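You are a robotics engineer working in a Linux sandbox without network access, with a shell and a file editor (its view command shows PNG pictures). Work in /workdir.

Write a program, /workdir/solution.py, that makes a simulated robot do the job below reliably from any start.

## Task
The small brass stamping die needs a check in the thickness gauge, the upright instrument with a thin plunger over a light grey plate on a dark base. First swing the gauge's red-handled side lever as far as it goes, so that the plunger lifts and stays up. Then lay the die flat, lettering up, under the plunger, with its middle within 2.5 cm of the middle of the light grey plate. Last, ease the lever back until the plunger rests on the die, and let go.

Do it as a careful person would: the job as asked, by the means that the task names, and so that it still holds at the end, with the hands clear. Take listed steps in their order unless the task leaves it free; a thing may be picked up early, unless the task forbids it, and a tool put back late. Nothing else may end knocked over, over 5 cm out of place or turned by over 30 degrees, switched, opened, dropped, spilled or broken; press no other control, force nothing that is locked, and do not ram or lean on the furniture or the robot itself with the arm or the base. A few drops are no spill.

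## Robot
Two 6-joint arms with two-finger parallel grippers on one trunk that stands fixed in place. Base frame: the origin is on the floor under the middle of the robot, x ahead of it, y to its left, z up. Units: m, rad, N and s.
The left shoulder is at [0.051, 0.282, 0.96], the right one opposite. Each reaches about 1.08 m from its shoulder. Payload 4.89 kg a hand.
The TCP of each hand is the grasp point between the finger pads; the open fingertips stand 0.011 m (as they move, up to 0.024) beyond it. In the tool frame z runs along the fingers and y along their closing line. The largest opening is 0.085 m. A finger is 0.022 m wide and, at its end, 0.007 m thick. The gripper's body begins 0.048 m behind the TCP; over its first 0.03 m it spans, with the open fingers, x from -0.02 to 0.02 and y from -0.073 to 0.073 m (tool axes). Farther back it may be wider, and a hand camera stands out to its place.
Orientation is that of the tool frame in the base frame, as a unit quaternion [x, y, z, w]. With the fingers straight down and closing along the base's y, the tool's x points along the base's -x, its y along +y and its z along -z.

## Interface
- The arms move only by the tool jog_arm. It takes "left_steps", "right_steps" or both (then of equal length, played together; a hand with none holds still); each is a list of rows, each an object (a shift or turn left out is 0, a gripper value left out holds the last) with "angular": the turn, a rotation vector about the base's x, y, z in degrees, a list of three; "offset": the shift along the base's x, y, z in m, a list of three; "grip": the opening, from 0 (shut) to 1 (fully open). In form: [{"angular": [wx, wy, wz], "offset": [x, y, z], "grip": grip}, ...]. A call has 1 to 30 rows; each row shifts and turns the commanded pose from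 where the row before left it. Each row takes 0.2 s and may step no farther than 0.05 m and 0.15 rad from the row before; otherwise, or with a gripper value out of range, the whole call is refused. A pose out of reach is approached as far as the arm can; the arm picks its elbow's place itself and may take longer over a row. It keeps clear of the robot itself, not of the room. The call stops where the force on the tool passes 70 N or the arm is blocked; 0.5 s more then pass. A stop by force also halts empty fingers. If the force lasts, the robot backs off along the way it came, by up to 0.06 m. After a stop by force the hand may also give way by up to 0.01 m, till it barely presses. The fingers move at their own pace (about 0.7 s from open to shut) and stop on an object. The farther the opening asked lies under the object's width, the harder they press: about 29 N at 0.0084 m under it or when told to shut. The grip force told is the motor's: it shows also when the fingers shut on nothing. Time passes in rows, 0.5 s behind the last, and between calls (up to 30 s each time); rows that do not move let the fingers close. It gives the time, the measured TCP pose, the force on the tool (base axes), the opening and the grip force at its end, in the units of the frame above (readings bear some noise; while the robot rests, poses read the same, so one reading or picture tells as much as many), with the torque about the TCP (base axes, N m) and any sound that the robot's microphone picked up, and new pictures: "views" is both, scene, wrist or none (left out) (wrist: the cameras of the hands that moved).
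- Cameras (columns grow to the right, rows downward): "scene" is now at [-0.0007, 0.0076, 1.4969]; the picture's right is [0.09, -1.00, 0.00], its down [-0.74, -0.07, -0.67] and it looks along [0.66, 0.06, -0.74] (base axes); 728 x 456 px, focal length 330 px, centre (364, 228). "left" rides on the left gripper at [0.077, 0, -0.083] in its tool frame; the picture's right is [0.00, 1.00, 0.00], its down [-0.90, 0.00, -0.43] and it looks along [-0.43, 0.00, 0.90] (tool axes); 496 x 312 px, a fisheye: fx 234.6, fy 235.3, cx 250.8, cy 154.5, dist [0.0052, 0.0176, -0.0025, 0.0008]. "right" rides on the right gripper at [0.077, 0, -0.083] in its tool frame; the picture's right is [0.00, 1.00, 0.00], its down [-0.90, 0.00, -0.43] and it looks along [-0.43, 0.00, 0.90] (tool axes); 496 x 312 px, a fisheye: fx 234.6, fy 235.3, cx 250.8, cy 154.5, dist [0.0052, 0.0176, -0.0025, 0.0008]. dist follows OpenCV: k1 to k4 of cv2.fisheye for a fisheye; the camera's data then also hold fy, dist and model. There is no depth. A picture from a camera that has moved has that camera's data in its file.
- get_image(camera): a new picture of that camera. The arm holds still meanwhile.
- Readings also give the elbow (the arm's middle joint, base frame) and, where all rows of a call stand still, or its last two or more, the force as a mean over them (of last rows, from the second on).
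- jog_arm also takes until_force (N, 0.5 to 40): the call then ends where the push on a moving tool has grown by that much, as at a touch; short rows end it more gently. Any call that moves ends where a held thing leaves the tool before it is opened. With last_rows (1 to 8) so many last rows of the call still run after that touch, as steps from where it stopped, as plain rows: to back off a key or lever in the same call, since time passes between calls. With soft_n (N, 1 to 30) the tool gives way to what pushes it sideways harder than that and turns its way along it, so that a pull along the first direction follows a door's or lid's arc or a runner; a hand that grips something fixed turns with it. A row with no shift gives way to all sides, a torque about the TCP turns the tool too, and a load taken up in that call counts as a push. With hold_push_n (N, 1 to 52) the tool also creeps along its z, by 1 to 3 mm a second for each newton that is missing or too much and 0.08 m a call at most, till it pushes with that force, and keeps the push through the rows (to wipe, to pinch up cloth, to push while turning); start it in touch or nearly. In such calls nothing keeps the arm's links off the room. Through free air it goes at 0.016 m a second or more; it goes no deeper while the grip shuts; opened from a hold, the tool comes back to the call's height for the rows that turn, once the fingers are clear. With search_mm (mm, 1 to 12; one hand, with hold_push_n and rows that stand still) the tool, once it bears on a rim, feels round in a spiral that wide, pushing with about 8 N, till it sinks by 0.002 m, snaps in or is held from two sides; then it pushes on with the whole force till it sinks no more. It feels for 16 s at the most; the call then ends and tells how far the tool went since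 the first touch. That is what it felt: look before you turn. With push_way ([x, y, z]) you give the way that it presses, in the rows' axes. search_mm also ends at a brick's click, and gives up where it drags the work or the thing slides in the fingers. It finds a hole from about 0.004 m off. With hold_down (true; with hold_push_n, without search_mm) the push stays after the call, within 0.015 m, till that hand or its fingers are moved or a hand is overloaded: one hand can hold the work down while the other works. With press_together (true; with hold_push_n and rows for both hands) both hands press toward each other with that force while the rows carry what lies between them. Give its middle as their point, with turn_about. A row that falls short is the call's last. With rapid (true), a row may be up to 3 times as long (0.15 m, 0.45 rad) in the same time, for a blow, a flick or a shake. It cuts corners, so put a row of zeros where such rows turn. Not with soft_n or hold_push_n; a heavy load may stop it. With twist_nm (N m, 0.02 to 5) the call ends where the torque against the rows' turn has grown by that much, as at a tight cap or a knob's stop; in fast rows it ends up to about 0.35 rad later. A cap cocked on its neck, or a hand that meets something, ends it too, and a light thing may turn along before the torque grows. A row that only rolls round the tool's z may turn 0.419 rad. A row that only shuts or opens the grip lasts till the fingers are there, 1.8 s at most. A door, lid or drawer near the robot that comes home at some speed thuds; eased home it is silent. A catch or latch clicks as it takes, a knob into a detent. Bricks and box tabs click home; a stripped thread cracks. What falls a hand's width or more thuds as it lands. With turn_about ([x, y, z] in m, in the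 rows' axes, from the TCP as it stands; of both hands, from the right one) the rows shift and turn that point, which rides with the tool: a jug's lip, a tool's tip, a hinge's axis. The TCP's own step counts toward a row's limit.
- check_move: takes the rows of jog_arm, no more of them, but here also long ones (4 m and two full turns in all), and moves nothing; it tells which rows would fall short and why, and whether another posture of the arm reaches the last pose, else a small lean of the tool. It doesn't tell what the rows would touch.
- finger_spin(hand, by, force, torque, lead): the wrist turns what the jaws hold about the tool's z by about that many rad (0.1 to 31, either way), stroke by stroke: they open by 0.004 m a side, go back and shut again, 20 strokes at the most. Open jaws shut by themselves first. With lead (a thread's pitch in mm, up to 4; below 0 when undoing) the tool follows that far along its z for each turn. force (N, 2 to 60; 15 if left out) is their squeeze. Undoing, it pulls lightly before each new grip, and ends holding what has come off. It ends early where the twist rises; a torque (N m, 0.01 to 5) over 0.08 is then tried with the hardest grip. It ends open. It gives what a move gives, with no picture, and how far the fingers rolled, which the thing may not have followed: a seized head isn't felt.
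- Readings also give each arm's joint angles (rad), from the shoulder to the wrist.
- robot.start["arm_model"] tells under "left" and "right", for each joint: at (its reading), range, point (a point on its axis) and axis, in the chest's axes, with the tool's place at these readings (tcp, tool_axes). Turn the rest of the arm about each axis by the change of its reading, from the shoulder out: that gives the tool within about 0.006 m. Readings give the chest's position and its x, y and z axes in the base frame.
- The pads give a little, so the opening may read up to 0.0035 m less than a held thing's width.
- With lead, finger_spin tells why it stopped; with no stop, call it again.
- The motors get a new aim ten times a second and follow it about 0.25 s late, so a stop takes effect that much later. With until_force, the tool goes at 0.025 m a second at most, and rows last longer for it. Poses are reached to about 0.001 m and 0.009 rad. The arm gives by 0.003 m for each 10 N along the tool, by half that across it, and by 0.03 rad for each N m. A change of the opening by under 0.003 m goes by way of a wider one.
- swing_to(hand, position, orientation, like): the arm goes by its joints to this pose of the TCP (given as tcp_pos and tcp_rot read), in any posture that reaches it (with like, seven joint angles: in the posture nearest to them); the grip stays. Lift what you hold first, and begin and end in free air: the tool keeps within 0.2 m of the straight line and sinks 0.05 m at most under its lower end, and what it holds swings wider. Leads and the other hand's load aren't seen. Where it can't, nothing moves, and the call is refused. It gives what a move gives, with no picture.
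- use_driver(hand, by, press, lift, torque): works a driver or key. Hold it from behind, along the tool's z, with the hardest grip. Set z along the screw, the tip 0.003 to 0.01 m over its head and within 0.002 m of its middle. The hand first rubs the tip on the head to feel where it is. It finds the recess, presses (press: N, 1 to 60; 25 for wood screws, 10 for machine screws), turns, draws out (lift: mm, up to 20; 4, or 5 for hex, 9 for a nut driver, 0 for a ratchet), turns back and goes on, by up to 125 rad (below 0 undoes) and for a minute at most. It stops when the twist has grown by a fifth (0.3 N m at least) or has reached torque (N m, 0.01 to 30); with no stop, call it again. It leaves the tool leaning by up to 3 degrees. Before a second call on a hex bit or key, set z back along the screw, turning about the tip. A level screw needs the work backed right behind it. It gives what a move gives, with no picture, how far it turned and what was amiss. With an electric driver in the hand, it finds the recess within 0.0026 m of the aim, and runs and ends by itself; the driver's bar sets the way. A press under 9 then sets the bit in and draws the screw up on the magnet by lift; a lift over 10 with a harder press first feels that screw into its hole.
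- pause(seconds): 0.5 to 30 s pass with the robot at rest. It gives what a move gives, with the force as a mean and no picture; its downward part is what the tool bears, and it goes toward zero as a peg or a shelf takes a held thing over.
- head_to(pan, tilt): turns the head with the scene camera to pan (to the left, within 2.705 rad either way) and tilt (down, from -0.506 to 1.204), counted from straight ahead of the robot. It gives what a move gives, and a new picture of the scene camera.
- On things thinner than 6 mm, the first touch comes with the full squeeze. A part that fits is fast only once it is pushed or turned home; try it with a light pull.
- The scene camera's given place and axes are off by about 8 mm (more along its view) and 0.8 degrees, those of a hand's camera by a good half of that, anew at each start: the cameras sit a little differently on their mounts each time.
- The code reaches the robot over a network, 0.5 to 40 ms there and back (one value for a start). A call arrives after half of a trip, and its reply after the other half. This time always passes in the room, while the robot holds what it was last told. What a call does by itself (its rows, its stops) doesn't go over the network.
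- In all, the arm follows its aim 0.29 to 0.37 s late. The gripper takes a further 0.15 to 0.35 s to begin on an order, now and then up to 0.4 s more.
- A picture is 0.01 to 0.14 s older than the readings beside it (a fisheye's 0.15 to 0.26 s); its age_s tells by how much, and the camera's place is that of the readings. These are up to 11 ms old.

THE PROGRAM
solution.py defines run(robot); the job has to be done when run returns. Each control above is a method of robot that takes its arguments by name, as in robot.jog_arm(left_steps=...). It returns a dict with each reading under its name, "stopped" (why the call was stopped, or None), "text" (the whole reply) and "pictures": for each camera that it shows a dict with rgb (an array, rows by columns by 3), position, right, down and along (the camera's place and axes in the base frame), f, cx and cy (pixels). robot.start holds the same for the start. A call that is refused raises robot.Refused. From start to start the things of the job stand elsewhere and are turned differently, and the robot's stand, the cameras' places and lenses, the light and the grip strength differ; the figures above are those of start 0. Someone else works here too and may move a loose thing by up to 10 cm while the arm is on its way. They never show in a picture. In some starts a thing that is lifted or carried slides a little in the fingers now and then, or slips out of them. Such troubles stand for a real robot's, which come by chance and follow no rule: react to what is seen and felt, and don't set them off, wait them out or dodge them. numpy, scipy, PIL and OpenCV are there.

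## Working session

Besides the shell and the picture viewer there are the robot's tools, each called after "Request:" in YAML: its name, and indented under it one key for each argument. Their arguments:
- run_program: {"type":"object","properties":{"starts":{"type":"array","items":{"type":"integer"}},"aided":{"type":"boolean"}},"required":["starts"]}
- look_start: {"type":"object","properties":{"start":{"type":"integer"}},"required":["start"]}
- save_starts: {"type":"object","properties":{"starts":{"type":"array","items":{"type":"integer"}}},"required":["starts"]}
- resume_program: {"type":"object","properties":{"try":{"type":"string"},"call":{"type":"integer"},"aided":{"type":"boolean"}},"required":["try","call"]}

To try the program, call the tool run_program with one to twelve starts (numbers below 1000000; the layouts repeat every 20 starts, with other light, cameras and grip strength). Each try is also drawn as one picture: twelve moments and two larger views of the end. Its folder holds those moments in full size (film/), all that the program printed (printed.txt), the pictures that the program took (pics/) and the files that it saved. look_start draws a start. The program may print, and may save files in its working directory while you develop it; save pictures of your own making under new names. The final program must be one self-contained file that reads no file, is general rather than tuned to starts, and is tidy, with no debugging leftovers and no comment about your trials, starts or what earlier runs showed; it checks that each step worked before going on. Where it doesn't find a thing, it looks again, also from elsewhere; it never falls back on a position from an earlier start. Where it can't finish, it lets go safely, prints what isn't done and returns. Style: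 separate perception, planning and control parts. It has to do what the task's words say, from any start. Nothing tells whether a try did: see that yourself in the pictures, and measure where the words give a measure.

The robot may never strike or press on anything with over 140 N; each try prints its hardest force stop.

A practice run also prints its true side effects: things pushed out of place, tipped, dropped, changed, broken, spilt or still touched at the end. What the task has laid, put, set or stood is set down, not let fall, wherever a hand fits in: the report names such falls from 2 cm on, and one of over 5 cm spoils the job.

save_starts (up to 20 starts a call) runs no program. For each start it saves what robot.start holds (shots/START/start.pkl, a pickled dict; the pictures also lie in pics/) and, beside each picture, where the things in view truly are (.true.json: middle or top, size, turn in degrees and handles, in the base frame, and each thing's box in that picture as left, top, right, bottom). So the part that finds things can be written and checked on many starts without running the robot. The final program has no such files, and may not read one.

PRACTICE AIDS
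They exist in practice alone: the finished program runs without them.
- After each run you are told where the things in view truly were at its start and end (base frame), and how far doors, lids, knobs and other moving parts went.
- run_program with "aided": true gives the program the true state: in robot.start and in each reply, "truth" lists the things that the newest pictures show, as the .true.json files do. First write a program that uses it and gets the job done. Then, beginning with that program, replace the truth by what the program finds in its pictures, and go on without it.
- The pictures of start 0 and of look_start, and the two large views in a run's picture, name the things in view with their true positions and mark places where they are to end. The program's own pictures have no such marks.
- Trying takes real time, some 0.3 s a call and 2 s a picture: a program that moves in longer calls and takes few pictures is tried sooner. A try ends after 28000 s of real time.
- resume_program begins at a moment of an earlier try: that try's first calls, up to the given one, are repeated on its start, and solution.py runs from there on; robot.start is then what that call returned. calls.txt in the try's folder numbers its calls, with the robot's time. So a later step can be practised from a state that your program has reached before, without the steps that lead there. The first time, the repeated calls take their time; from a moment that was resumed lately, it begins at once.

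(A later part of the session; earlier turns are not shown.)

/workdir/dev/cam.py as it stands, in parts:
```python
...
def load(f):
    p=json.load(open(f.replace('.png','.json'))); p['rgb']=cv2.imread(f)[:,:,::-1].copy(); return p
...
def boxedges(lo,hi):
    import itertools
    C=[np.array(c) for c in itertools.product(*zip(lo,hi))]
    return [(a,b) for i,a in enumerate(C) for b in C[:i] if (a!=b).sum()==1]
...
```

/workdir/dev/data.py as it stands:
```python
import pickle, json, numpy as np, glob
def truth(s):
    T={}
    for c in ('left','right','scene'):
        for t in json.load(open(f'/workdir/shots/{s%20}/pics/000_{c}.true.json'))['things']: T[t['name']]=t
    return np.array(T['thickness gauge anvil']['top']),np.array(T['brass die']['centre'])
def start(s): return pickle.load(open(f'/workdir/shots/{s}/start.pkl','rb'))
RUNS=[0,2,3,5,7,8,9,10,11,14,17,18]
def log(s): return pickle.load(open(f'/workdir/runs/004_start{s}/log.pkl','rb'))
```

View /workdir/dev/a.png

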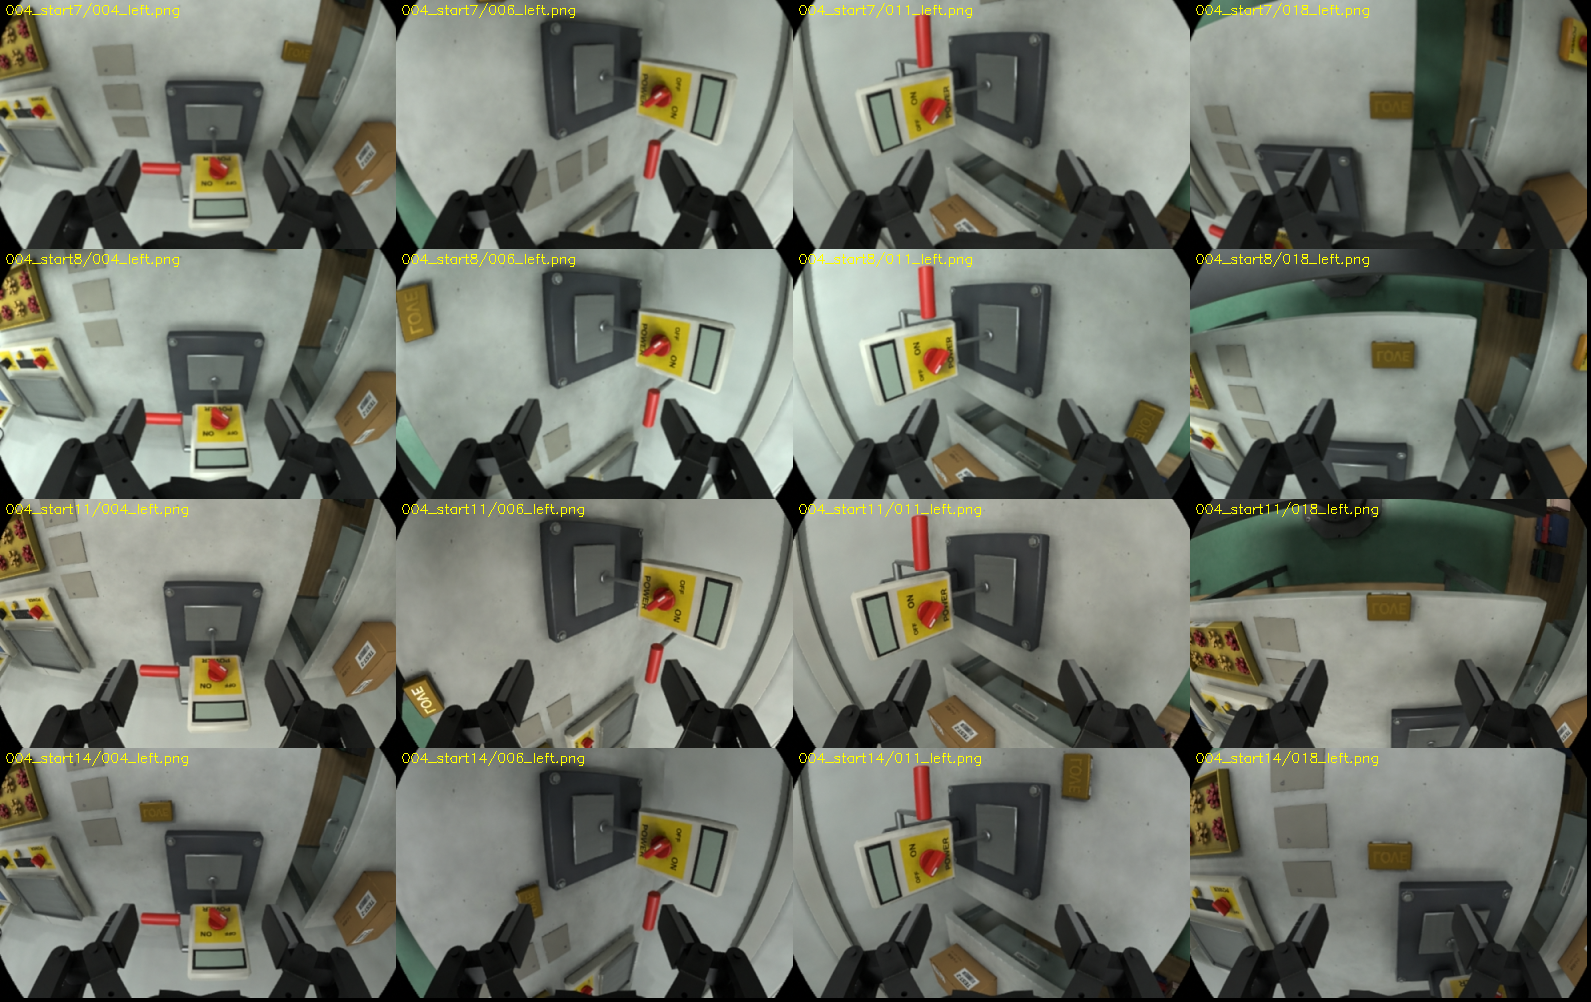

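```bash
cd /workdir; mkdir -p src; cat > src/p1_view.py <<'E'
import itertools
import numpy as np
import cv2
from scipy.ndimage import map_coordinates
from scipy.optimize import least_squares
from scipy.spatial.transform import Rotation

EX, EY, EZ = np.eye(3)
def turn(axis, angle):
    return Rotation.from_rotvec(np.asarray(axis, float) * angle).as_matrix()
def unit(v):
    return v / (np.linalg.norm(v, axis=-1, keepdims=True) + 1e-12)
class Pose:
    def __init__(self, p, R=np.eye(3)):
        self.p, self.R = np.array(p, float), np.array(R, float)
    def __matmul__(self, other):
        return Pose(self.p + self.R @ other.p, self.R @ other.R)
    def inverse(self):
        return Pose(-self.R.T @ self.p, self.R.T)
    def to_world(self, points):
        return np.asarray(points) @ self.R.T + self.p
    def to_local(self, points):
        return (np.asarray(points) - self.p) @ self.R
def fingertip_reach(gap):
    return 0.024 - 0.013 * (gap / 0.085) ** 2.5
def crosses(boxes, eye, points):
    hit = np.zeros(len(points), bool)
    d = points - eye
    d = np.where(np.abs(d) < 1e-9, 1e-9, d)
    for lo, hi in boxes:
        a, b = (np.array(lo) - eye) / d, (np.array(hi) - eye) / d
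        enter, leave = np.minimum(a, b).max(1), np.maximum(a, b).min(1)
        hit |= (enter < leave) & (leave > 0) & (enter < 0.995)
    return hit
class View:
    def __init__(self, picture, tool=None, gap=0.085, mount=np.zeros(6)):
        self.tool, self.gap = tool, gap
        self.given = Pose(picture["position"], np.column_stack([picture[k] for k in ("right", "down", "along")]))
        self.focal = np.array([picture["f"], picture.get("fy", picture["f"])])
        self.centre = np.array([picture["cx"], picture["cy"]])
        self.dist = picture["dist"] if picture.get("model") == "fisheye" else None
        self.set_mount(mount)
        rgb = cv2.GaussianBlur(picture["rgb"].astype(np.float32), (0, 0), 0.7)
        self.size = np.array(rgb.shape[1::-1])
        level = rgb.mean(2)
        neutral = (np.ptp(rgb, axis=2) < 0.3 * level) & (level >= np.percentile(level, 55))
        rgb /= np.median(rgb[neutral], axis=0) if neutral.any() else level.max() + 1
        self.rgb=rgb
        hue, sat, val = cv2.split(cv2.cvtColor(rgb, cv2.COLOR_RGB2HSV))
        r, g, b = cv2.split(rgb)
        self.maps = {"light": rgb.mean(2), "yellow": np.minimum(r, g) - b}
    def set_mount(self, mount):
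        self.camera = self.given @ Pose(mount[:3], turn(mount[3:], 1.0))
    def _bend(self, theta):
        return 1 + sum(k * theta ** (2 * i + 2) for i, k in enumerate(self.dist))
    def project(self, points):
        c = self.camera.to_local(points)
        if self.dist is None:
            return self.centre + self.focal * c[..., :2] / np.maximum(c[..., 2:], 1e-3)
        theta = np.arctan2(np.linalg.norm(c[..., :2], axis=-1, keepdims=True), c[..., 2:])
        return self.centre + self.focal * unit(c[..., :2]) * theta * self._bend(theta)
    def sees(self, points, margin=3):
        uv = self.project(points)
        ok = ((uv >= margin) & (uv <= self.size - 1 - margin)).all(-1)
        if self.dist is not None:
            ok &= np.linalg.norm(uv - self.centre, axis=-1) < 0.52 * self.size[0]
        if self.tool is not None:
            tip, half = fingertip_reach(self.gap), self.gap / 2
            fingers = [((-0.015, half - 0.003, -0.06), (0.015, half + 0.02, tip + 0.004)),
                       ((-0.015, -half - 0.02, -0.06), (0.015, 0.003 - half, tip + 0.004)),
                       ((-0.022, half - 0.03, -0.12), (0.022, half + 0.036, tip - 0.036)),
                       ((-0.022, -half - 0.036, -0.12), (0.022, 0.03 - half, tip - 0.036)),
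                       ((-0.022, -0.04, -0.12), (0.022, 0.04, -0.045))]
            ok &= ~crosses(fingers, self.tool.to_local(self.camera.p), self.tool.to_local(points))
        return ok
    def sample(self, name, uv):
        return map_coordinates(self.maps[name], [uv[..., 1], uv[..., 0]], order=1, mode="nearest")
def find_edges(view, name, points, along, inward, reach, least):
    uv = view.project(points)
    tangent = unit(view.project(points + 1e-3 * along) - uv)
    normal = tangent[:, ::-1] * [1, -1]
    normal *= np.sign(((view.project(points + 1e-3 * inward) - uv) * normal).sum(1, keepdims=True))
    steps = np.arange(-reach - 1.5, reach + 1.51, 0.5)
    line = uv[:, None] + steps[:, None] * normal[:, None]
    profile = sum(view.sample(name, line + s * tangent[:, None]) for s in (-1, 0, 1)) / 3
    rise = profile[:, 4:] - profile[:, :-4]
    k = 1 + rise[:, 1:-1].argmax(1)
    i = np.arange(len(k))
    a, b, c = rise[i, k - 1], rise[i, k], rise[i, k + 1]
    good = (b > least) & (b >= a) & (b >= c)
    shift = steps[k + 2] + 0.25 * (a - c) / np.minimum(a - 2 * b + c, -1e-6)
    return good, uv + shift[:, None] * normal, normal
E
cat > dev/dims.py <<'E'
import sys; sys.path.insert(0,'dev'); sys.path.insert(0,'src')
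from data import *; from p1_view import *
np.set_printoptions(precision=4,suppress=True,linewidth=200)
def mk(e):
    c,p,st,t=e; return View(p,Pose(st['left_tcp_pos'],Rotation.from_quat(st['left_tcp_rot']).as_matrix()),st['left_finger_gap'])
def rect(c,u,v,hu,hv,n=10):
    P=[];A=[];I=[]
    for a,ha,b,hb in ((u,hu,v,hv),(v,hv,u,hu)):
        for s in (-1,1):
            for t in np.linspace(-.8,.8,n): P.append(c+s*hb*b+t*ha*a);A.append(a);I.append(-s*b)
    return np.array(P),np.array(A),np.array(I)
def model(d):
    return [('light',0.05,*rect(np.array([0,0,d[0]]),EX,EY,d[1],d[2])),('yellow',0.12,*rect(np.array([d[3],0,d[4]]),EY,EZ,d[5],d[6])),('light',0.15,*rect(np.array([d[7],0,d[8]]),EY,EZ,d[9],d[10]))]
d0=np.array([0,.05,.06,-.015,.152,.04,.04,-.018,.224,.034,.014])
OCC=[((-.0135,-.048,.108),(.008,.048,.25)),((-.043,-.018,.134),(-.016,.018,.17)),((.012,-.008,.001),(.028,.008,.11)),((-.052,-.132,.15),(-.028,-.068,.174))]
V={s:[mk(e) for e in log(s)[:4]] for s in RUNS}; M={s:np.zeros(6) for s in RUNS}; A={s:truth(s)[0] for s in RUNS}
d=d0.copy()
for reach in (9,6,3,2):
    obs={}
    for s in RUNS:
        obs[s]=[]
        for v in V[s]:
            v.set_mount(M[s])
            for j,(name,least,P,T,I) in enumerate(model(d)):
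                g,uv,n=find_edges(v,name,P+A[s],T,I,reach,least); g&=v.sees(P+A[s])&~crosses(OCC,v.camera.p-A[s],P)
                obs[s].append((v,j,g,uv[g],n[g]))
    def res(x,split=False):
        m=model(x[:11]); out=[]
        for i,s in enumerate(RUNS):
            mo=x[11+6*i:17+6*i]; o=[]
            for v in V[s]: v.set_mount(mo)
            for v,j,g,uv,n in obs[s]: o.append(((v.project(m[j][2][g]+A[s])-uv)*n).sum(1))
            o.append(mo/np.array([.005]*3+[.008]*3)); out.append(np.concatenate(o))
        return out if split else np.concatenate(out)
    r=least_squares(res,np.concatenate([d]+[M[s] for s in RUNS]),loss='soft_l1',f_scale=0.5,x_scale=0.001,max_nfev=15)
    d=r.x[:11]; M={s:r.x[11+6*i:17+6*i] for i,s in enumerate(RUNS)}; print(reach,d,np.median(abs(r.fun)))
for s,o in zip(RUNS,res(r.x,True)): print(s,M[s],len(o),np.median(abs(o)))
pickle.dump(M,open('dev/mounts.pkl','wb'))
E
time python3 dev/dims.py
```

```text
9 [-0.0015  0.0556  0.0652 -0.0153  0.1522  0.0397  0.0401 -0.0171  0.2227  0.0378  0.0133] 0.15845917052462666
6 [-0.0015  0.0556  0.0652 -0.0153  0.1521  0.0397  0.0401 -0.0171  0.2226  0.0378  0.0133] 0.15737161039427888
3 [-0.0015  0.0555  0.0652 -0.0153  0.1521  0.0397  0.0401 -0.0171  0.2226  0.0378  0.0133] 0.15722764542841589
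2 [-0.0015  0.0555  0.0652 -0.0153  0.1521  0.0397  0.0401 -0.0171  0.2226  0.0378  0.0133] 0.1566504236705195
0 [-0.0023  0.001   0.0138 -0.0087  0.0109 -0.    ] 431 0.19772303437551975
2 [-0.0013  0.0032  0.0031  0.0013  0.0073 -0.0069] 392 0.183704408592327
3 [-0.0034 -0.0026  0.0017  0.008   0.0022  0.0002] 418 0.13629993339496088
5 [-0.003  -0.001   0.0045 -0.0047  0.005   0.007 ] 417 0.18143811185883627
7 [-0.0011  0.004  -0.0048 -0.003   0.0029 -0.005 ] 370 0.16791905741381274
8 [-0.0031  0.0036 -0.009   0.0012 -0.0019 -0.0042] 370 0.17371223366517075
9 [ 0.0044 -0.0009  0.0051 -0.003   0.0044 -0.011 ] 399 0.21747845809900937
10 [-0.008   0.0069 -0.0039  0.0069 -0.0074 -0.0039] 384 0.11749194402223884
11 [-0.0019 -0.0022  0.0023 -0.0027  0.0104 -0.0018] 417 0.10301439214454139
14 [ 0.0005 -0.0007 -0.0026 -0.0021  0.0002 -0.0022] 399 0.13296726101398998
17 [ 0.0014  0.0012 -0.0034 -0.0081 -0.0016  0.0037] 386 0.1361108245609285
18 [ 0.004   0.0013  0.002  -0.0041  0.0098 -0.0006] 391 0.15893073763749377
real	0m47.813s
user	0m49.803s
sys	0m0.551s
```

```bash
cd /workdir; cat > dev/ov3.py <<'E'
import sys; sys.path.insert(0,'dev'); sys.path.insert(0,'src')
from data import *; from p1_view import *; from cam import boxedges
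def wire(v,rgb,E,sc=3):
    im=cv2.resize(rgb[:,:,::-1],None,fx=sc,fy=sc,interpolation=cv2.INTER_CUBIC)
    for a,b in E:
        uv=(v.project(np.linspace(a,b,12))+0.5)*sc-0.5
        cv2.polylines(im,[np.int32(uv*8)],False,(0,255,0),1,cv2.LINE_AA,3)
    return im
if __name__=='__main__':
    M=pickle.load(open('dev/mounts.pkl','rb')); A=truth(11)[0]; L=log(11)
    B=[([-.095,-.11,-.038],[.185,.11,-.008]),([-.015,-.05,.107],[.008,.05,.252]),([-.041,-.019,.133],[-.015,.019,.171]),([-.05,-.13,.152],[-.03,-.07,.172]),([.115,-.025,-.008],[.165,.025,.182]),([.008,-.022,.137],[.115,.022,.187]),([.011,-.009,0],[.029,.009,.004]),([-.04,-.07,.157],[.075,-.06,.167])]
    E=lambda A:[e for lo,hi in B for e in boxedges(A+lo,A+hi)]
    ims=[wire(View(L[k][1],mount=M[11]),L[k][1]['rgb'],E(A))[:800,x:x+850] for k,x in((1,500),(3,200))]
    L2=pickle.load(open('runs/002_start1/log.pkl','rb')); A=truth(1)[0]
    # calibrate right camera on plate corners
    vs=[View(L2[k][1]) for k in (4,6,10,11)]; m=np.zeros(6)
    P=[];T=[];I=[]
    for a,ha,b,hb in ((EX,.0555,EY,.0652),(EY,.0652,EX,.0555)):
        for s in (-1,1):
            for t in np.linspace(-.8,.8,10): P.append(A+s*hb*b+t*ha*a-[0,0,.0015]);T.append(a);I.append(-s*b)
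    P,T,I=map(np.array,(P,T,I))
    for reach in (5,3,2):
        obs=[(v,*find_edges(v,'light',P,T,I,reach,0.04)) for v in vs]
        def res(x):
            for v in vs: v.set_mount(x)
            return np.concatenate([((v.project(P[g])-uv[g])*n[g]).sum(1) for v,g,uv,n in obs]+[x/([.005]*3+[.008]*3)])
        m=least_squares(res,m,loss='soft_l1',f_scale=.5,x_scale=.001).x; res(m)
    print(m)
    ims+=[wire(vs[j],L2[k][1]['rgb'],E(A))[50:850,300:1150] for j,k in((2,10),(3,11))]
    cv2.imwrite('dev/a.png',np.vstack([np.hstack(ims[:2]),np.hstack(ims[2:])]))
E
python3 dev/ov3.py
```

```text
[ 0.00586219 -0.00414008 -0.00092298 -0.0036076  -0.01323879  0.00211728]
```

View /workdir/dev/a.png

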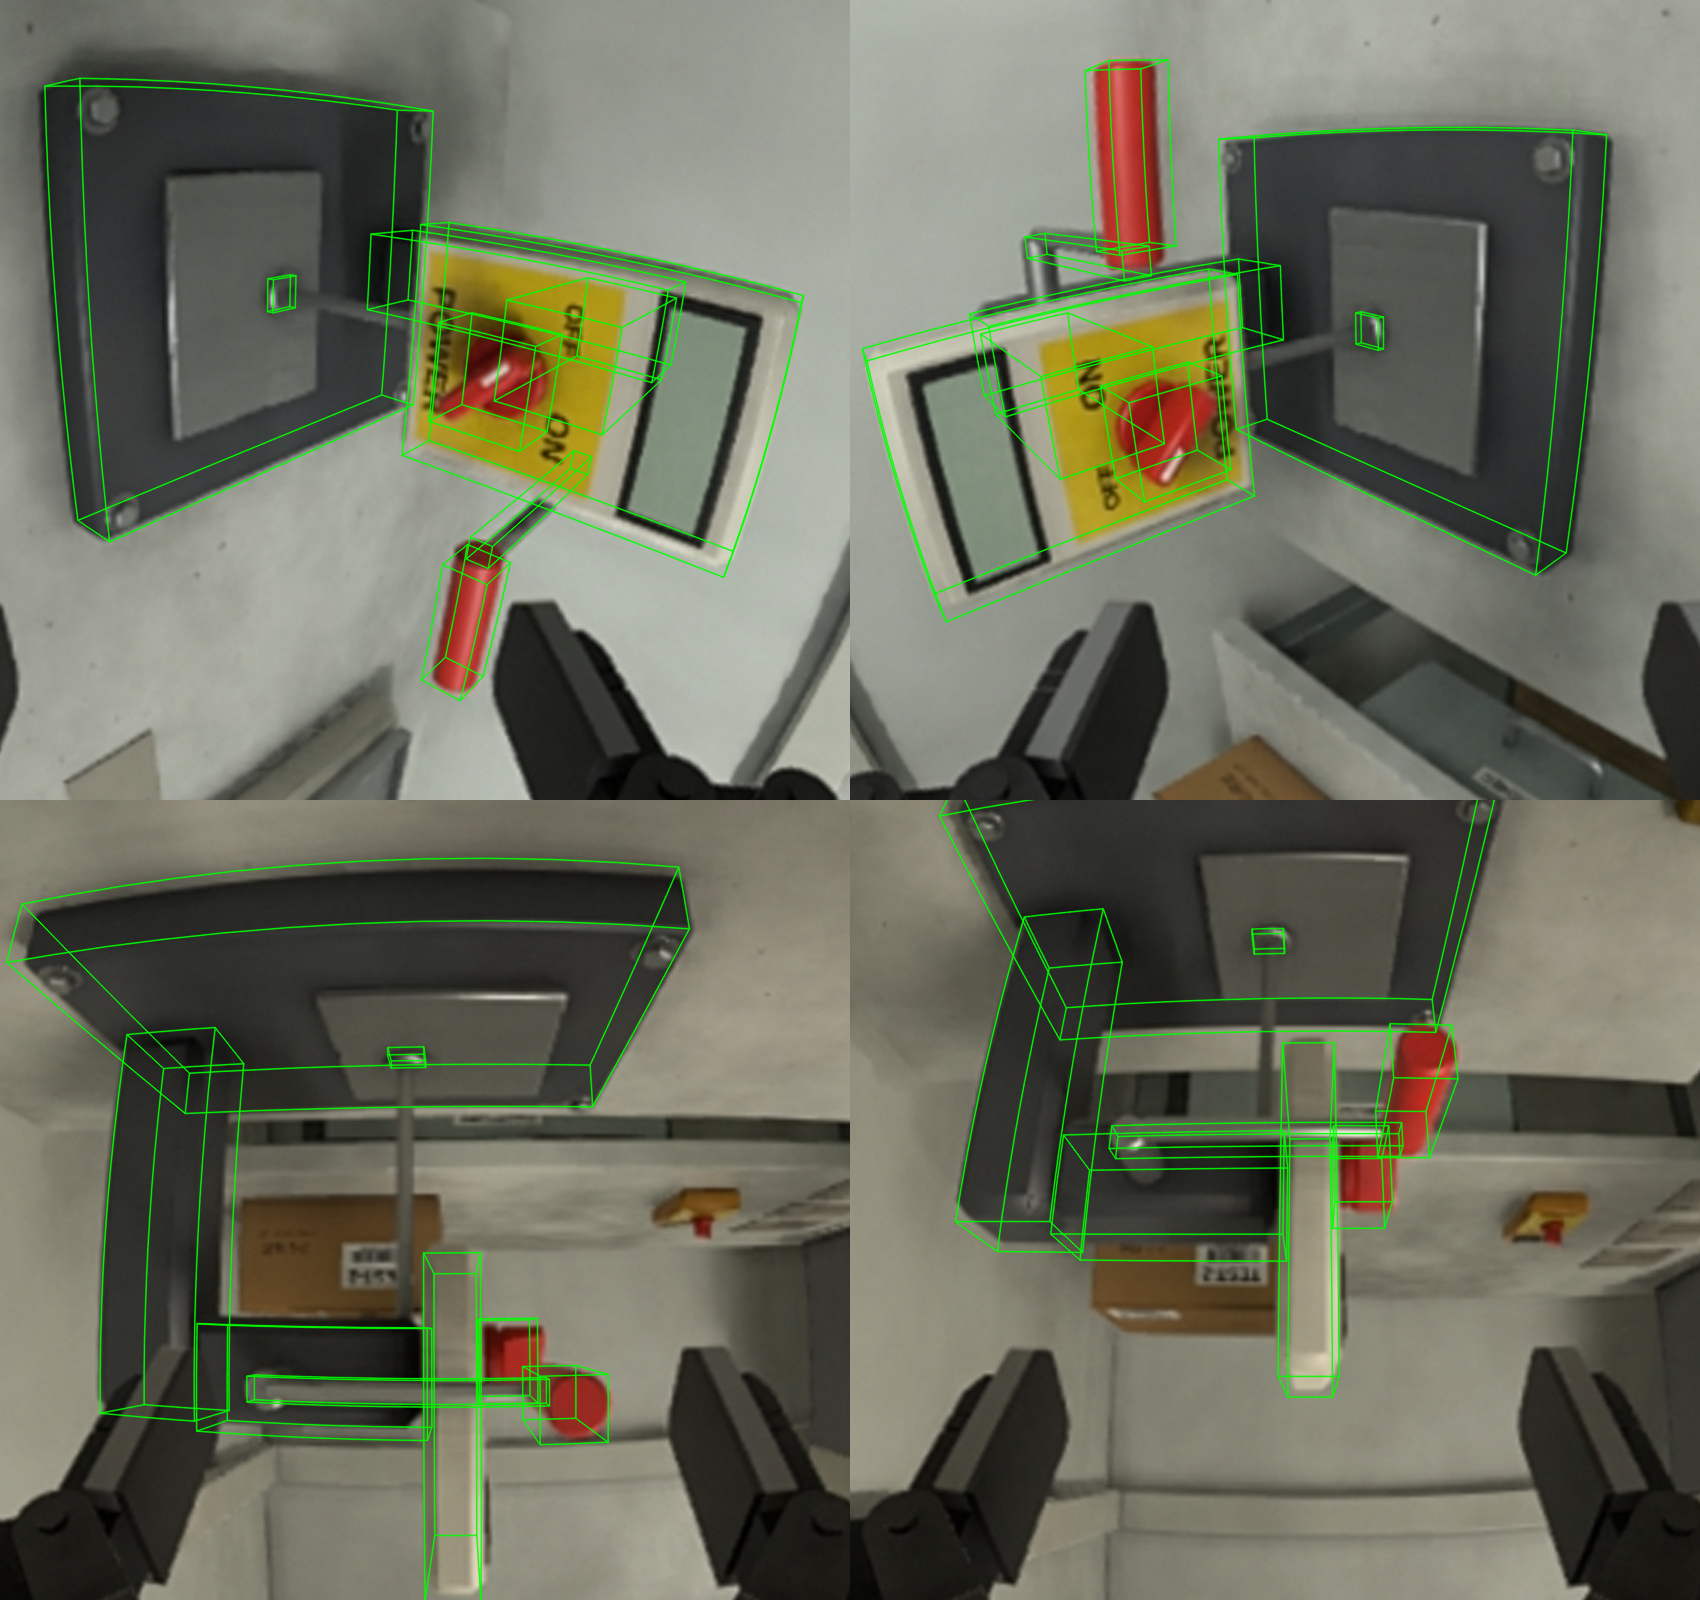

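```bash
cd /workdir; mv src/p1_view.py dev/p1_view.py; cat > src/a_model.py <<'E'
"""Check a brass die in the thickness gauge: lever up, die under the plunger, lever back.

Parts: geometry and shapes, perception (pictures to poses), planning (poses to
routes that keep clear), control (routes to robot calls) and the job itself.
"""
import itertools
from collections import namedtuple

import cv2
import numpy as np
from scipy.ndimage import map_coordinates
from scipy.optimize import least_squares
from scipy.spatial.transform import Rotation

# =============================================================================
# Geometry and shapes
# =============================================================================

EX, EY, EZ = np.eye(3)
DEG = np.pi / 180


class Trouble(Exception):
    """A step did not work."""


def unit(v):
    return v / (np.linalg.norm(v, axis=-1, keepdims=True) + 1e-12)


def turn(rotvec):
    return Rotation.from_rotvec(rotvec).as_matrix()


def turn_between(R_from, R_to):
    return Rotation.from_matrix(R_to @ R_from.T).as_rotvec()


def bearing(v):
    return np.arctan2(v[1], v[0])


class Pose:
    """A place p and axes R (as columns)."""

    def __init__(self, p, R=np.eye(3)):
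        self.p, self.R = np.array(p, float), np.array(R, float)

    def __matmul__(self, other):
        return Pose(self.p + self.R @ other.p, self.R @ other.R)

    def inverse(self):
        return Pose(-self.R.T @ self.p, self.R.T)

    def shifted(self, offset):
        return Pose(self.p + offset, self.R)

    def to_world(self, points):
        return np.asarray(points) @ self.R.T + self.p

    def to_local(self, points):
        return (np.asarray(points) - self.p) @ self.R

    def way_to(self, other, step, angle):
        """Evenly spaced poses after this one, up to the other."""
        shift, spin = other.p - self.p, turn_between(self.R, other.R)
        n = 1 + int(max(np.linalg.norm(shift) / step, np.linalg.norm(spin) / angle))
        return [Pose(self.p + shift * k / n, turn(spin * k / n) @ self.R) for k in range(1, n + 1)]


def upright(p, yaw):
    return Pose(p, turn(EZ * yaw))


def tool_axes(tilt, heading=0.0, roll=0.0):
    """Fingers down, then tilted to point along the heading; unrolled, the camera trails."""
    return turn(EZ * heading) @ turn(EY * (np.pi - tilt)) @ turn(EZ * roll)


# The gauge's own frame: origin on the middle of the plate, x toward the column, z up.
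BENCH_Z, BASE_Z = -0.038, -0.008
BASE = ((-0.095, -0.11, BENCH_Z), (0.185, 0.11, BASE_Z))
PLATE = ((-0.055, -0.065, BASE_Z), (0.055, 0.065, 0.0))
HEAD = ((-0.015, -0.05, 0.107), (0.008, 0.05, 0.252))
KNOB = ((-0.042, -0.019, 0.133), (-0.016, 0.019, 0.171))
COLUMN = ((0.115, -0.025, BASE_Z), (0.165, 0.025, 0.185))
BRIDGE = ((0.008, -0.022, 0.137), (0.115, 0.022, 0.187))
KNOB_MIDDLE = np.array([-0.028, 0.0, 0.152])
PLUNGER_X, PLUNGER_RADIUS, PLUNGER_LIFT = 0.02, 0.009, 0.04
LEVER_PIVOT = np.array([0.07, -0.1, 0.162])
LEVER_LENGTH, LEVER_SWING = 0.11, 60 * DEG
HANDLE_RADIUS, HANDLE_HALF = 0.01, 0.03

# The die's own frame: x along its length, z out of the lettered face.
DIE_HALF = np.array([0.035, 0.0225, 0.008])

WIDEST = 0.085
FINGER_HALF = 0.011
CAMERA_AT, CAMERA_LEAN = np.array([0.077, 0.0, -0.083]), 25.5 * DEG


def handle_middle(angle):
    return LEVER_PIVOT + LEVER_LENGTH * np.array([-np.cos(angle), 0.0, np.sin(angle)])


def gauge_boxes(angle, with_lever=True):
    """The gauge as boxes in its own frame, with the lever at this angle."""
    lift, r = PLUNGER_LIFT * angle / LEVER_SWING, PLUNGER_RADIUS
    boxes = [BASE, PLATE, HEAD, KNOB, COLUMN, BRIDGE, ((PLUNGER_X - r, -r, lift), (PLUNGER_X + r, r, 0.14))]
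    if with_lever:
        handle, half = handle_middle(angle), np.array([HANDLE_RADIUS, HANDLE_HALF, HANDLE_RADIUS])
        boxes.append((handle - half, handle + half))
        boxes += [(c - 0.01, c + 0.01) for c in np.linspace(LEVER_PIVOT, handle, 7) + 0.035 * EY]
    return np.array(boxes)


def support_height(xy):
    """Height of the surface under a point, in the gauge's frame."""
    for lo, hi in (PLATE, BASE):
        if lo[0] < xy[0] < hi[0] and lo[1] < xy[1] < hi[1]:
            return hi[2]
    return BENCH_Z


def fingertip_reach(gap):
    """How far the fingertips stand beyond the TCP; they swing forward as they shut."""
    return np.sqrt(0.0575 ** 2 - (gap / 2 - 0.0055) ** 2) - 0.033


def finger_boxes(gap):
    """Both fingers with their linkages and the palm, in the tool frame."""
    tip, half = fingertip_reach(gap), gap / 2
    one = np.array([((-0.011, half, tip - 0.04), (0.011, half + 0.008, tip)),
                    ((-0.011, half, tip - 0.04), (0.011, half + 0.014, tip - 0.007)),
                    ((-0.015, half - 0.005, tip - 0.06), (0.015, half + 0.033, tip - 0.04)),
                    ((-0.02, 0.0, -0.1), (0.02, max(half + 0.033, 0.066), tip - 0.06))])
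    other = one.copy()
    other[:, :, 1] = -one[:, ::-1, 1]
    return np.concatenate([one, other, [((-0.02, -0.03, -0.1), (0.02, 0.03, -0.048))]])


def box_corners(lo, hi):
    return np.array(list(itertools.product(*zip(lo, hi))))


def box_skin(lo, hi, spacing=0.009):
    """Points on the faces of a box."""
    grids = [np.linspace(a, b, 2 + int((b - a) / spacing)) for a, b in zip(lo, hi)]
    points = np.stack(np.meshgrid(*grids), -1).reshape(-1, 3)
    return points[(np.isclose(points, lo) | np.isclose(points, hi)).any(1)]


def distance_to(boxes, points):
    """Distance of each point to the nearest box, negative inside."""
    outside = np.maximum(boxes[:, None, 0] - points, points - boxes[:, None, 1])
    return (np.linalg.norm(np.maximum(outside, 0), axis=-1) + np.minimum(outside.max(-1), 0)).min(0)


def hidden_by(boxes, eye, points):
    """Which points have a box between them and the eye."""
    ray = points - eye
    ray = np.where(np.abs(ray) < 1e-9, 1e-9, ray)
    a, b = (boxes[:, None, 0] - eye) / ray, (boxes[:, None, 1] - eye) / ray
    enter, leave = np.minimum(a, b).max(-1), np.maximum(a, b).min(-1)
    return ((enter < leave) & (leave > 0) & (enter < 0.985)).any(0)


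E
cat > src/b_percep.py <<'E'
# =============================================================================
# Perception
# =============================================================================

MOUNT_SPREAD = np.array([0.005] * 3 + [0.008] * 3)
Sighting = namedtuple("Sighting", "pose score")


class View:
    """One picture: its camera model and white-balanced colour maps."""

    def __init__(self, picture, tool=None, gap=WIDEST, mount=np.zeros(6)):
        self.tool, self.gap = tool, gap
        self.given = Pose(picture["position"], np.column_stack([picture[k] for k in ("right", "down", "along")]))
        self.focal = np.array([picture["f"], picture.get("fy", picture["f"])])
        self.centre = np.array([picture["cx"], picture["cy"]])
        self.dist = picture["dist"] if picture.get("model") == "fisheye" else None
        self.size = np.array(picture["rgb"].shape[1::-1])
        self.maps = self._colour_maps(picture["rgb"])
        self.set_mount(mount)

    @staticmethod
    def _colour_maps(rgb):
        rgb = cv2.GaussianBlur(rgb.astype(np.float32), (0, 0), 0.7) + 0.5
        level = rgb.mean(2)
        neutral = (np.ptp(rgb, axis=2) < 0.3 * level) & (level >= np.percentile(level, 55))
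        rgb /= np.median(rgb[neutral], axis=0) if neutral.any() else level.max()
        hue, sat, val = cv2.split(cv2.cvtColor(rgb, cv2.COLOR_RGB2HSV))
        warm, blue = rgb[..., :2].min(2), rgb[..., 2]
        maps = {"light": rgb.mean(2), "yellowness": warm - blue, "brassiness": warm - 1.5 * blue,
                "red": ((hue < 14) | (hue > 345)) & (sat > 0.45) & (val > 0.2),
                "yellow": (hue > 42) & (hue < 60) & (sat > 0.45) & (val > 0.5),
                "brass": (hue > 34) & (hue < 47) & (sat > 0.5) & (val > 0.12),
                "dark": (sat < 0.3) & (val > 0.16) & (val < 0.47),
                "grey": (sat < 0.15) & (val > 0.42) & (val < 0.8),
                "pale": (sat < 0.25) & (val > 0.6)}
        return {name: m.astype(np.float32) for name, m in maps.items()}

    def set_mount(self, mount):
        """Correct the camera's place by a shift and a turn in its own axes."""
        self.camera = self.given @ Pose(mount[:3], turn(mount[3:]))

    def _bend(self, theta):
        return 1 + sum(k * theta ** (2 * i + 2) for i, k in enumerate(self.dist))

    def project(self, points):
        c = self.camera.to_local(points)
        if self.dist is None:
            return self.centre + self.focal * c[..., :2] / np.maximum(c[..., 2:], 1e-3)
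        theta = np.arctan2(np.linalg.norm(c[..., :2], axis=-1, keepdims=True), c[..., 2:])
        return self.centre + self.focal * unit(c[..., :2]) * theta * self._bend(theta)

    def rays(self, uv):
        flat = (np.asarray(uv, float) - self.centre) / self.focal
        radius = np.linalg.norm(flat, axis=-1, keepdims=True)
        theta = np.arctan(radius)
        if self.dist is not None:
            for _ in range(8):
                theta = radius / self._bend(theta)
        return np.concatenate([unit(flat) * np.sin(theta), np.cos(theta)], -1) @ self.camera.R.T

    def on_level(self, uv, height):
        """Where the pixels' rays meet a horizontal plane."""
        rays = self.rays(uv)
        return self.camera.p + rays * (height - self.camera.p[2]) / np.minimum(rays[..., 2:], -0.02)

    def in_frame(self, uv, margin=3):
        inside = ((uv >= margin) & (uv <= self.size - 1 - margin)).all(-1)
        if self.dist is not None:
            inside &= np.linalg.norm(uv - self.centre, axis=-1) < 0.52 * self.size[0]
        return inside

    def sees(self, points, pad=0.003):
        """Which points are in the picture and not behind this camera's own fingers."""
        seen = self.in_frame(self.project(points))
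        if self.tool is not None:
            fingers = finger_boxes(self.gap) + [[-pad], [pad]]
            seen &= ~hidden_by(fingers, self.tool.to_local(self.camera.p), self.tool.to_local(points))
        return seen

    def sample(self, name, uv):
        return map_coordinates(self.maps[name], [uv[..., 1], uv[..., 0]], order=1, mode="nearest")

    def blobs(self, name, least):
        """Outlines of the patches of one colour."""
        mask = cv2.morphologyEx(self.maps[name].astype(np.uint8), cv2.MORPH_CLOSE, np.ones((3, 3), np.uint8))
        outlines = cv2.findContours(mask, cv2.RETR_EXTERNAL, cv2.CHAIN_APPROX_NONE)[0]
        return [c[:, 0].astype(float) for c in outlines if cv2.contourArea(c) >= least]

    def edges(self, name, points, along, inward, reach, least):
        """Near each model edge point, the steepest inward rise of a map: found, pixel, normal."""
        uv = self.project(points)
        tangent = unit(self.project(points + 1e-3 * along) - uv)
        normal = tangent[:, ::-1] * [1, -1]
        normal *= np.sign(((self.project(points + 1e-3 * inward) - uv) * normal).sum(1, keepdims=True))
        steps = np.arange(-reach - 1.5, reach + 1.51, 0.5)
        line = uv[:, None] + steps[:, None] * normal[:, None]
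        profile = np.mean([self.sample(name, line + s * tangent[:, None]) for s in (-1, 0, 1)], axis=0)
        rise = profile[:, 4:] - profile[:, :-4]
        best = 1 + rise[:, 1:-1].argmax(1)
        before, peak, after = (rise[np.arange(len(best)), best + k] for k in (-1, 0, 1))
        found = (peak > least) & (peak >= before) & (peak >= after)
        shift = steps[best + 2] + 0.25 * (before - after) / np.minimum(before - 2 * peak + after, -1e-6)
        return found, uv + shift[:, None] * normal, normal


def edge_misses(view, points, uv, normal):
    return ((view.project(points) - uv) * normal).sum(1)


def rectangle_edges(middle, u, v, half_u, half_v):
    """Points on a rectangle's sides, with the directions along the side and inward."""
    rows = [(np.array(middle) + side * hb * b + t * ha * a, a, -side * b)
            for a, ha, b, hb in ((u, half_u, v, half_v), (v, half_v, u, half_u))
            for side in (-1, 1) for t in np.linspace(-0.8, 0.8, 10)]
    return [np.array(column) for column in zip(*rows)]


def spread(xs, ys, zs):
    return np.array(list(itertools.product(xs, ys, zs)), float)


# Outlines of the plate, the label and the display: map, least contrast, edge points.
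GAUGE_OUTLINES = [("light", 0.05, rectangle_edges((0, 0, -0.0015), EX, EY, 0.0555, 0.0652)),
                  ("yellowness", 0.12, rectangle_edges((-0.0153, 0, 0.1521), EY, EZ, 0.0397, 0.0401)),
                  ("light", 0.15, rectangle_edges((-0.0171, 0, 0.2226), EY, EZ, 0.0378, 0.0133))]

# Where the gauge shows which colour.
GAUGE_COLOURS = [("red", spread([-0.04], [-0.08, -0.093, -0.107, -0.12], [0.162])),
                 ("red", spread([-0.028], [-0.006, 0.006], [0.152])),
                 ("yellow", spread([-0.015], [-0.031, 0.031], [0.135, 0.15, 0.165, 0.185])),
                 ("grey", spread([-0.04, -0.015], [-0.05, -0.02, 0.02, 0.05], [0.0])),
                 ("dark", spread([-0.075], [-0.075, -0.03, 0.03, 0.075], [BASE_Z])),
                 ("dark", spread([-0.05, 0.0], [-0.09, 0.09], [BASE_Z])),
                 ("pale", spread([-0.07, 0.0], [-0.15, 0.15], [BENCH_Z]))]


def gauge_likeness(view, places, yaws, slack):
    """For many gauge poses at once: the share of its colours that the picture shows."""
    cos, sin = np.cos(yaws)[:, None], np.sin(yaws)[:, None]
    total = 0.0
    for name, points in GAUGE_COLOURS:
        x, y, z = points.T
        uv = view.project(places[:, None] + np.stack([cos * x - sin * y, sin * x + cos * y, 0 * cos + z], -1))
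        soft = cv2.GaussianBlur(cv2.dilate(view.maps[name], np.ones((3, 3))), (0, 0), slack)
        column, row = np.moveaxis(np.clip(np.round(uv), 0, view.size - 1).astype(int), -1, 0)
        total = total + (np.minimum(1.3 * soft[row, column], 1) * view.in_frame(uv)).mean(1)
    return total / len(GAUGE_COLOURS)


def knob_rays(view):
    """Directions to red patches that have yellow round them."""
    for outline in view.blobs("red", 6):
        middle = outline.mean(0)
        if view.sample("yellow", middle + 1.6 * (outline - middle)).mean() > 0.15:
            yield view.rays(middle)


def find_gauge(views):
    """Rough pose of the gauge: its colours are tried along the ray to every red knob."""
    best = Sighting(None, 0.0)
    for view in views:
        for ray in knob_rays(view):
            depths, yaws = (g.ravel() for g in np.meshgrid(np.geomspace(0.15, 1.8, 200), np.arange(-75, 76, 5) * DEG))
            offsets = np.column_stack([KNOB_MIDDLE[0] * np.cos(yaws), KNOB_MIDDLE[0] * np.sin(yaws),
                                       np.full(len(yaws), KNOB_MIDDLE[2])])
            places = view.camera.p + depths[:, None] * ray - offsets
            likeness = np.array([gauge_likeness(v, places, yaws, 1.5) for v in views])
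            scores = (likeness.max(0) + likeness.mean(0)) / 2
            k = scores.argmax()
            if scores[k] > best.score:
                best = Sighting(upright(places[k], yaws[k]), scores[k])
    return best


def fit_gauge(views, guess, lever=0.0):
    """Gauge pose and camera mount that lay the gauge's outlines on one hand's pictures.

    Returns the sighting, scored by the share of outline points that fit, and the mount.
    """
    def apply(x):
        for view in views:
            view.set_mount(x[4:])
        return upright(x[:3], x[3])

    def misses(x):
        gauge = apply(x)
        return np.concatenate([edge_misses(view, gauge.to_world(points), uv, normal)
                               for view, points, uv, normal in matches] + [x[4:] / MOUNT_SPREAD])

    x = np.concatenate([guess.p, [bearing(guess.R[:, 0])], np.zeros(6)])
    for reach in (14, 9, 6, 3, 2):
        gauge, matches, expected = apply(x), [], 0
        for view, (name, least, (points, along, inward)) in itertools.product(views, GAUGE_OUTLINES):
            world = gauge.to_world(points)
            seen = view.sees(world, 0.005) & ~hidden_by(gauge_boxes(lever)[2:], gauge.to_local(view.camera.p), points)
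            found, uv, normal = view.edges(name, world, along @ gauge.R.T, inward @ gauge.R.T, reach, least)
            matches.append((view, points[seen & found], uv[seen & found], normal[seen & found]))
            expected += seen.sum()
        x = least_squares(misses, x, loss="cauchy", f_scale=reach / 4, x_scale=1e-3, max_nfev=30).x
    score = (np.abs(misses(x)[:-6]) < 1.0).sum() / max(expected, 60 * len(views))
    return Sighting(apply(x), score), x[4:]


def find_lever(view, gauge):
    """The lever's angle, from where the red handle lies on its arc; None if it isn't seen."""
    angles = np.arange(-10, 75, 0.25) * DEG
    points = gauge.to_world([handle_middle(a) + spread([0], np.linspace(-0.022, 0.022, 9), [0]) for a in angles])
    red = (view.sample("red", view.project(points)) * view.in_frame(view.project(points))).mean(1)
    if red.max() < 0.4:
        return None
    on_handle = red > 0.6 * red.max()
    return float(np.median(angles[on_handle]))


def die_outline(die, eye):
    """Points on the edges that bound the die as seen from the eye: points, along, inward."""
    eye, rows = die.to_local(eye), []
    for axis in range(3):
        a, b = (axis + 1) % 3, (axis + 2) % 3
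        for sa, sb in itertools.product((-1, 1), repeat=2):
            if (sa * eye[a] > DIE_HALF[a]) != (sb * eye[b] > DIE_HALF[b]):
                along, outward = np.eye(3)[axis], sa * np.eye(3)[a] + sb * np.eye(3)[b]
                middle = outward * (DIE_HALF - 0.0004)
                rows += [(middle + t * DIE_HALF[axis] * along, along, -unit(middle))
                         for t in np.linspace(-0.8, 0.8, 3 if axis == 2 else 10)]
    return [np.array(column) for column in zip(*rows)]


def fit_die(views, guess, freedom, obstacles=None):
    """Pose that lays the die's outline on the pictures, scored by how well it does.

    freedom: how far it may shift along and turn about the guess's own three axes.
    obstacles: (pose, boxes) of what may hide it.
    """
    def pose_of(x):
        return guess @ Pose(x[:3] * freedom[:3], turn(x[3:] * freedom[3:]))

    def visible(view, points):
        seen = view.sees(points, 0.001)
        if obstacles is not None:
            frame, boxes = obstacles
            seen &= ~hidden_by(boxes, frame.to_local(view.camera.p), frame.to_local(points))
        return seen

    def misses(x):
        die = pose_of(x)
        return np.concatenate([edge_misses(view, die.to_world(points), uv, normal)
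                               for view, points, uv, normal in matches] + [x])

    x, freedom = np.zeros(6), np.array(freedom)
    for slack in (0.012, 0.008, 0.004, 0.002, 0.002):
        die, matches, expected = pose_of(x), [], 0
        for view in views:
            reach = np.clip(round(slack * view.focal[0] / np.linalg.norm(die.p - view.camera.p)), 2, 24)
            points, along, inward = die_outline(die, view.camera.p)
            world = die.to_world(points)
            found, uv, normal = view.edges("brassiness", world, along @ die.R.T, inward @ die.R.T, reach, 0.05)
            seen = visible(view, world)
            found &= seen & (np.maximum(view.sample("brass", uv + 2 * normal), view.sample("brass", uv + 4 * normal)) > 0.4)
            matches.append((view, points[found], uv[found], normal[found]))
            expected += seen.sum()
        x = least_squares(misses, x, loss="cauchy", f_scale=max(0.7, reach / 4), max_nfev=30).x
    die = pose_of(x)
    on_edge = (np.abs(misses(x)[:-6]) < max(1.2, reach / 2)).sum() / max(expected, 20 * len(views))
    return Sighting(die, on_edge * np.mean([die_fill(view, die, visible) for view in views]))


def die_fill(view, die, visible):
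    """1 where the die's outline is full of brass and has none round it, else less."""
    points = die_outline(die, view.camera.p)[0]
    inner = die.to_world(np.concatenate([0.35 * points, 0.7 * points]))
    outer = die.to_world(points * (1 + 0.009 / DIE_HALF))
    inner, outer = (view.project(p[visible(view, p)]) for p in (inner, outer))
    if len(inner) < 8 or len(outer) < 4:
        return 0.0
    around = np.max([view.sample(name, outer) for name in ("brass", "yellow", "red")], axis=0)
    return view.sample("brass", inner).mean() * (1 - around.mean())


LYING_FLAT = (0.03, 0.03, 0.0003, 0.002, 0.002, 0.5)


def find_flat_die(view, gauge, lever):
    """Sightings of die-sized brass patches that lie flat on the bench or the gauge, best first."""
    sightings, obstacles = [], (gauge, gauge_boxes(lever)[2:])
    for outline in view.blobs("brass", 25):
        for level in (0.0, BASE_Z, BENCH_Z):
            height = gauge.p[2] + level + DIE_HALF[2]
            ground = view.on_level(outline, height + 0.003)[:, :2].astype(np.float32)
            middle, (length, width), yaw = cv2.minAreaRect(ground)
            if length < width:
                length, width, yaw = width, length, yaw + 90
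            if not (0.045 < length < 0.13 and 0.03 < width < 0.09):
                continue
            if support_height(gauge.to_local([*middle, height])) != level:
                continue
            for quarter in (0, 90) if width > 0.75 * length else (0,):
                guess = upright([*middle, height], (yaw + quarter) * DEG)
                sightings.append(fit_die([view], guess, LYING_FLAT, obstacles))
    return sorted(sightings, key=lambda s: -s.score)


E
cat > dev/t1.py <<'E'
import sys,time; sys.path.insert(0,'dev')
from data import *
exec(open('src/a_model.py').read()+open('src/b_percep.py').read())
np.set_printoptions(precision=1,suppress=True,linewidth=200)
def tool(st,h): return Pose(st[h+'_tcp_pos'],Rotation.from_quat(st[h+'_tcp_rot']).as_matrix())
def mk(e,mount=np.zeros(6)):
    c,p,st,t=e; return View(p,tool(st,c),st[c+'_finger_gap'],mount)
def sviews(s):
    d=start(s); return [View(d['pictures']['scene'])]+[View(d['pictures'][h],tool(d,h)) for h in('left','right')]
def yawerr(P): return (bearing(P.R[:,0])/DEG)%180-90
if __name__=='__main__':
  for s in range(40):
    A,D=truth(s); V=sviews(s); t=time.time(); g=find_gauge(V); t1=time.time()
    o=[]
    for v in V:
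        S=find_flat_die(v,upright(A,0),0)
        ok=[x for x in S if np.linalg.norm(x.pose.p-D)<0.04]; bad=[x for x in S if np.linalg.norm(x.pose.p-D)>=0.04]
        o.append('%.2f/%.2f'%(max([x.score for x in ok],default=-1),max([x.score for x in bad],default=0)))
    print(s,(g.pose.p-A)*1000,round(bearing(g.pose.R[:,0])/DEG),'%.2f'%g.score,o,'%.1f %.1f'%(t1-t,time.time()-t1))
E
python3 dev/t1.py
```

```text
0 [-31.7   0.1  22.4] 5 0.95 ['0.58/0.05', '0.98/0.07', '1.00/0.00'] 3.2 0.5
1 [-0.5  0.7  3.9] 0 0.97 ['0.51/0.06', '0.76/0.03', '0.90/0.66'] 3.7 0.8
2 [  4.7 -20.2  18. ] -10 0.87 ['0.63/0.05', '0.98/0.08', '0.59/0.74'] 3.2 0.7
3 [ 12.8   1.6 -14.5] 0 0.99 ['0.58/0.15', '0.98/0.07', '0.98/0.38'] 3.0 1.4
4 [-16.8  -6.8  20.6] 0 0.93 ['0.52/0.05', '0.62/0.10', '0.65/0.23'] 3.5 1.2
5 [-1.   0.4  3.4] 0 0.92 ['0.49/0.08', '0.83/0.00', '0.58/0.00'] 0.6 0.4
6 [-29.3  -2.7  39.2] -5 0.92 ['0.61/0.03', '0.98/0.00', '0.80/0.60'] 3.3 0.5
7 [-3.1 -0.4 -7.4] 5 0.93 ['0.60/0.06', '0.52/0.20', '0.62/0.04'] 2.8 0.6
8 [ 6.   6.2 -6.6] 0 0.99 ['0.75/0.03', '0.93/0.08', '0.96/0.70'] 3.1 0.9
9 [-31.5  -5.5  23.9] 0 0.90 ['0.46/0.05', '0.54/0.15', '0.49/0.05'] 2.5 1.1
10 [ 17.3  13.9 -24.3] -5 0.98 ['0.59/0.03', '0.93/0.06', '0.87/0.05'] 2.9 0.9
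11 [10.4  3.6 -9.8] 5 0.99 ['0.68/0.05', '0.80/0.06', '0.96/0.01'] 3.5 0.6
12 [-41.2  -3.   17.3] 0 0.90 ['0.58/0.05', '0.69/0.07', '0.87/0.02'] 2.0 1.1
13 [ 6.  -3.5 -5.9] 0 0.94 ['0.66/0.08', '0.64/0.06', '0.77/0.00'] 3.3 1.0
14 [-20.7  -2.1  13.9] 5 0.87 ['0.54/0.04', '0.58/0.00', '0.58/0.05'] 4.1 0.5
15 [-7.2 -7.5  7.1] 0 0.92 ['0.63/0.04', '0.98/0.00', '0.69/0.05'] 3.2 0.4
16 [-20.9   5.8  22. ] -5 0.93 ['0.64/0.13', '0.90/0.06', '0.62/0.08'] 2.2 0.6
17 [ 18.5   6.3 -19.6] 0 0.98 ['0.64/0.09', '0.86/0.05', '0.96/0.03'] 3.7 1.2
18 [-13.2  -4.3   9.4] 0 0.98 ['0.52/0.06', '0.98/0.08', '1.00/0.04'] 3.8 1.2
19 [ -2.4  -5.4 -14.9] 5 0.95 ['0.53/0.09', '0.95/0.00', '0.87/0.00'] 4.1 0.8
20 [-22.7  -3.5  14.2] 0 0.95 ['0.68/0.10', '0.87/0.04', '0.96/0.04'] 4.5 0.7
21 [  5.    6.6 -15.6] 5 0.97 ['0.54/0.04', '0.91/0.04', '1.00/0.02'] 3.9 0.9
22 [ 23.8   2.3 -31. ] 0 0.95 ['0.46/0.05', '0.92/0.11', '0.52/0.06'] 3.3 0.9
23 [ 1.5 -3.8 -3.6] -5 0.98 ['0.56/0.03', '0.98/0.64', '0.96/0.29'] 3.7 1.1
24 [-16.3  -7.3  11.9] -5 0.94 ['0.49/0.63', '0.56/0.08', '0.65/0.37'] 3.3 0.8
25 [ 32.5  -5.8 -10. ] -5 0.92 ['0.57/0.09', '0.72/0.00', '0.59/0.22'] 1.8 0.7
26 [-11.8 -11.9   5.3] -5 0.98 ['0.64/0.04', '0.91/0.00', '0.91/0.02'] 4.1 0.8
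27 [-17.8  -0.1  -2.6] 5 0.95 ['0.60/0.05', '0.61/0.00', '0.61/0.00'] 4.4 0.4
28 [-7.9 -1.1 -9.4] 0 1.00 ['0.69/0.24', '1.00/0.05', '0.72/0.02'] 4.3 1.5
29 [-12.3  -2.3   5.3] -5 0.97 ['0.62/0.06', '0.53/0.15', '0.53/0.06'] 2.8 0.9
30 [ -0.4   0.2 -14.4] 5 0.97 ['0.61/0.16', '0.87/0.03', '0.66/0.03'] 3.7 1.0
31 [-7.5 -1.   1. ] 0 0.94 ['0.67/0.03', '0.89/0.00', '0.91/0.01'] 4.3 0.8
32 [-10.4  -7.    0. ] 5 0.93 ['0.62/0.04', '0.78/0.04', '0.89/0.52'] 4.2 1.3
33 [-11.   -1.6   8.3] 5 0.96 ['0.60/0.08', '0.69/0.04', '0.85/0.03'] 4.0 1.2
34 [14.2 -5.7  6.5] -5 0.88 ['0.61/0.08', '0.98/0.12', '0.58/0.02'] 4.2 0.7
35 [-4.3  2.5  9.8] 0 0.94 ['0.57/0.03', '0.93/0.07', '0.65/0.16'] 3.3 1.1
36 [ 49.9   1.7 -40.8] 5 0.94 ['0.58/0.04', '0.52/0.16', '0.52/0.06'] 3.6 0.7
37 [  7.2   6.8 -23. ] 5 0.95 ['0.61/0.05', '0.91/0.04', '0.98/0.37'] 2.7 0.8
38 [-18.   -8.5  20. ] 0 0.91 ['0.62/0.06', '0.98/0.04', '0.62/0.03'] 3.3 0.7
39 [-11.2  -4.5  -2.6] 5 0.92 ['0.50/0.06', '1.00/0.04', '1.00/0.12'] 2.9 0.6
```

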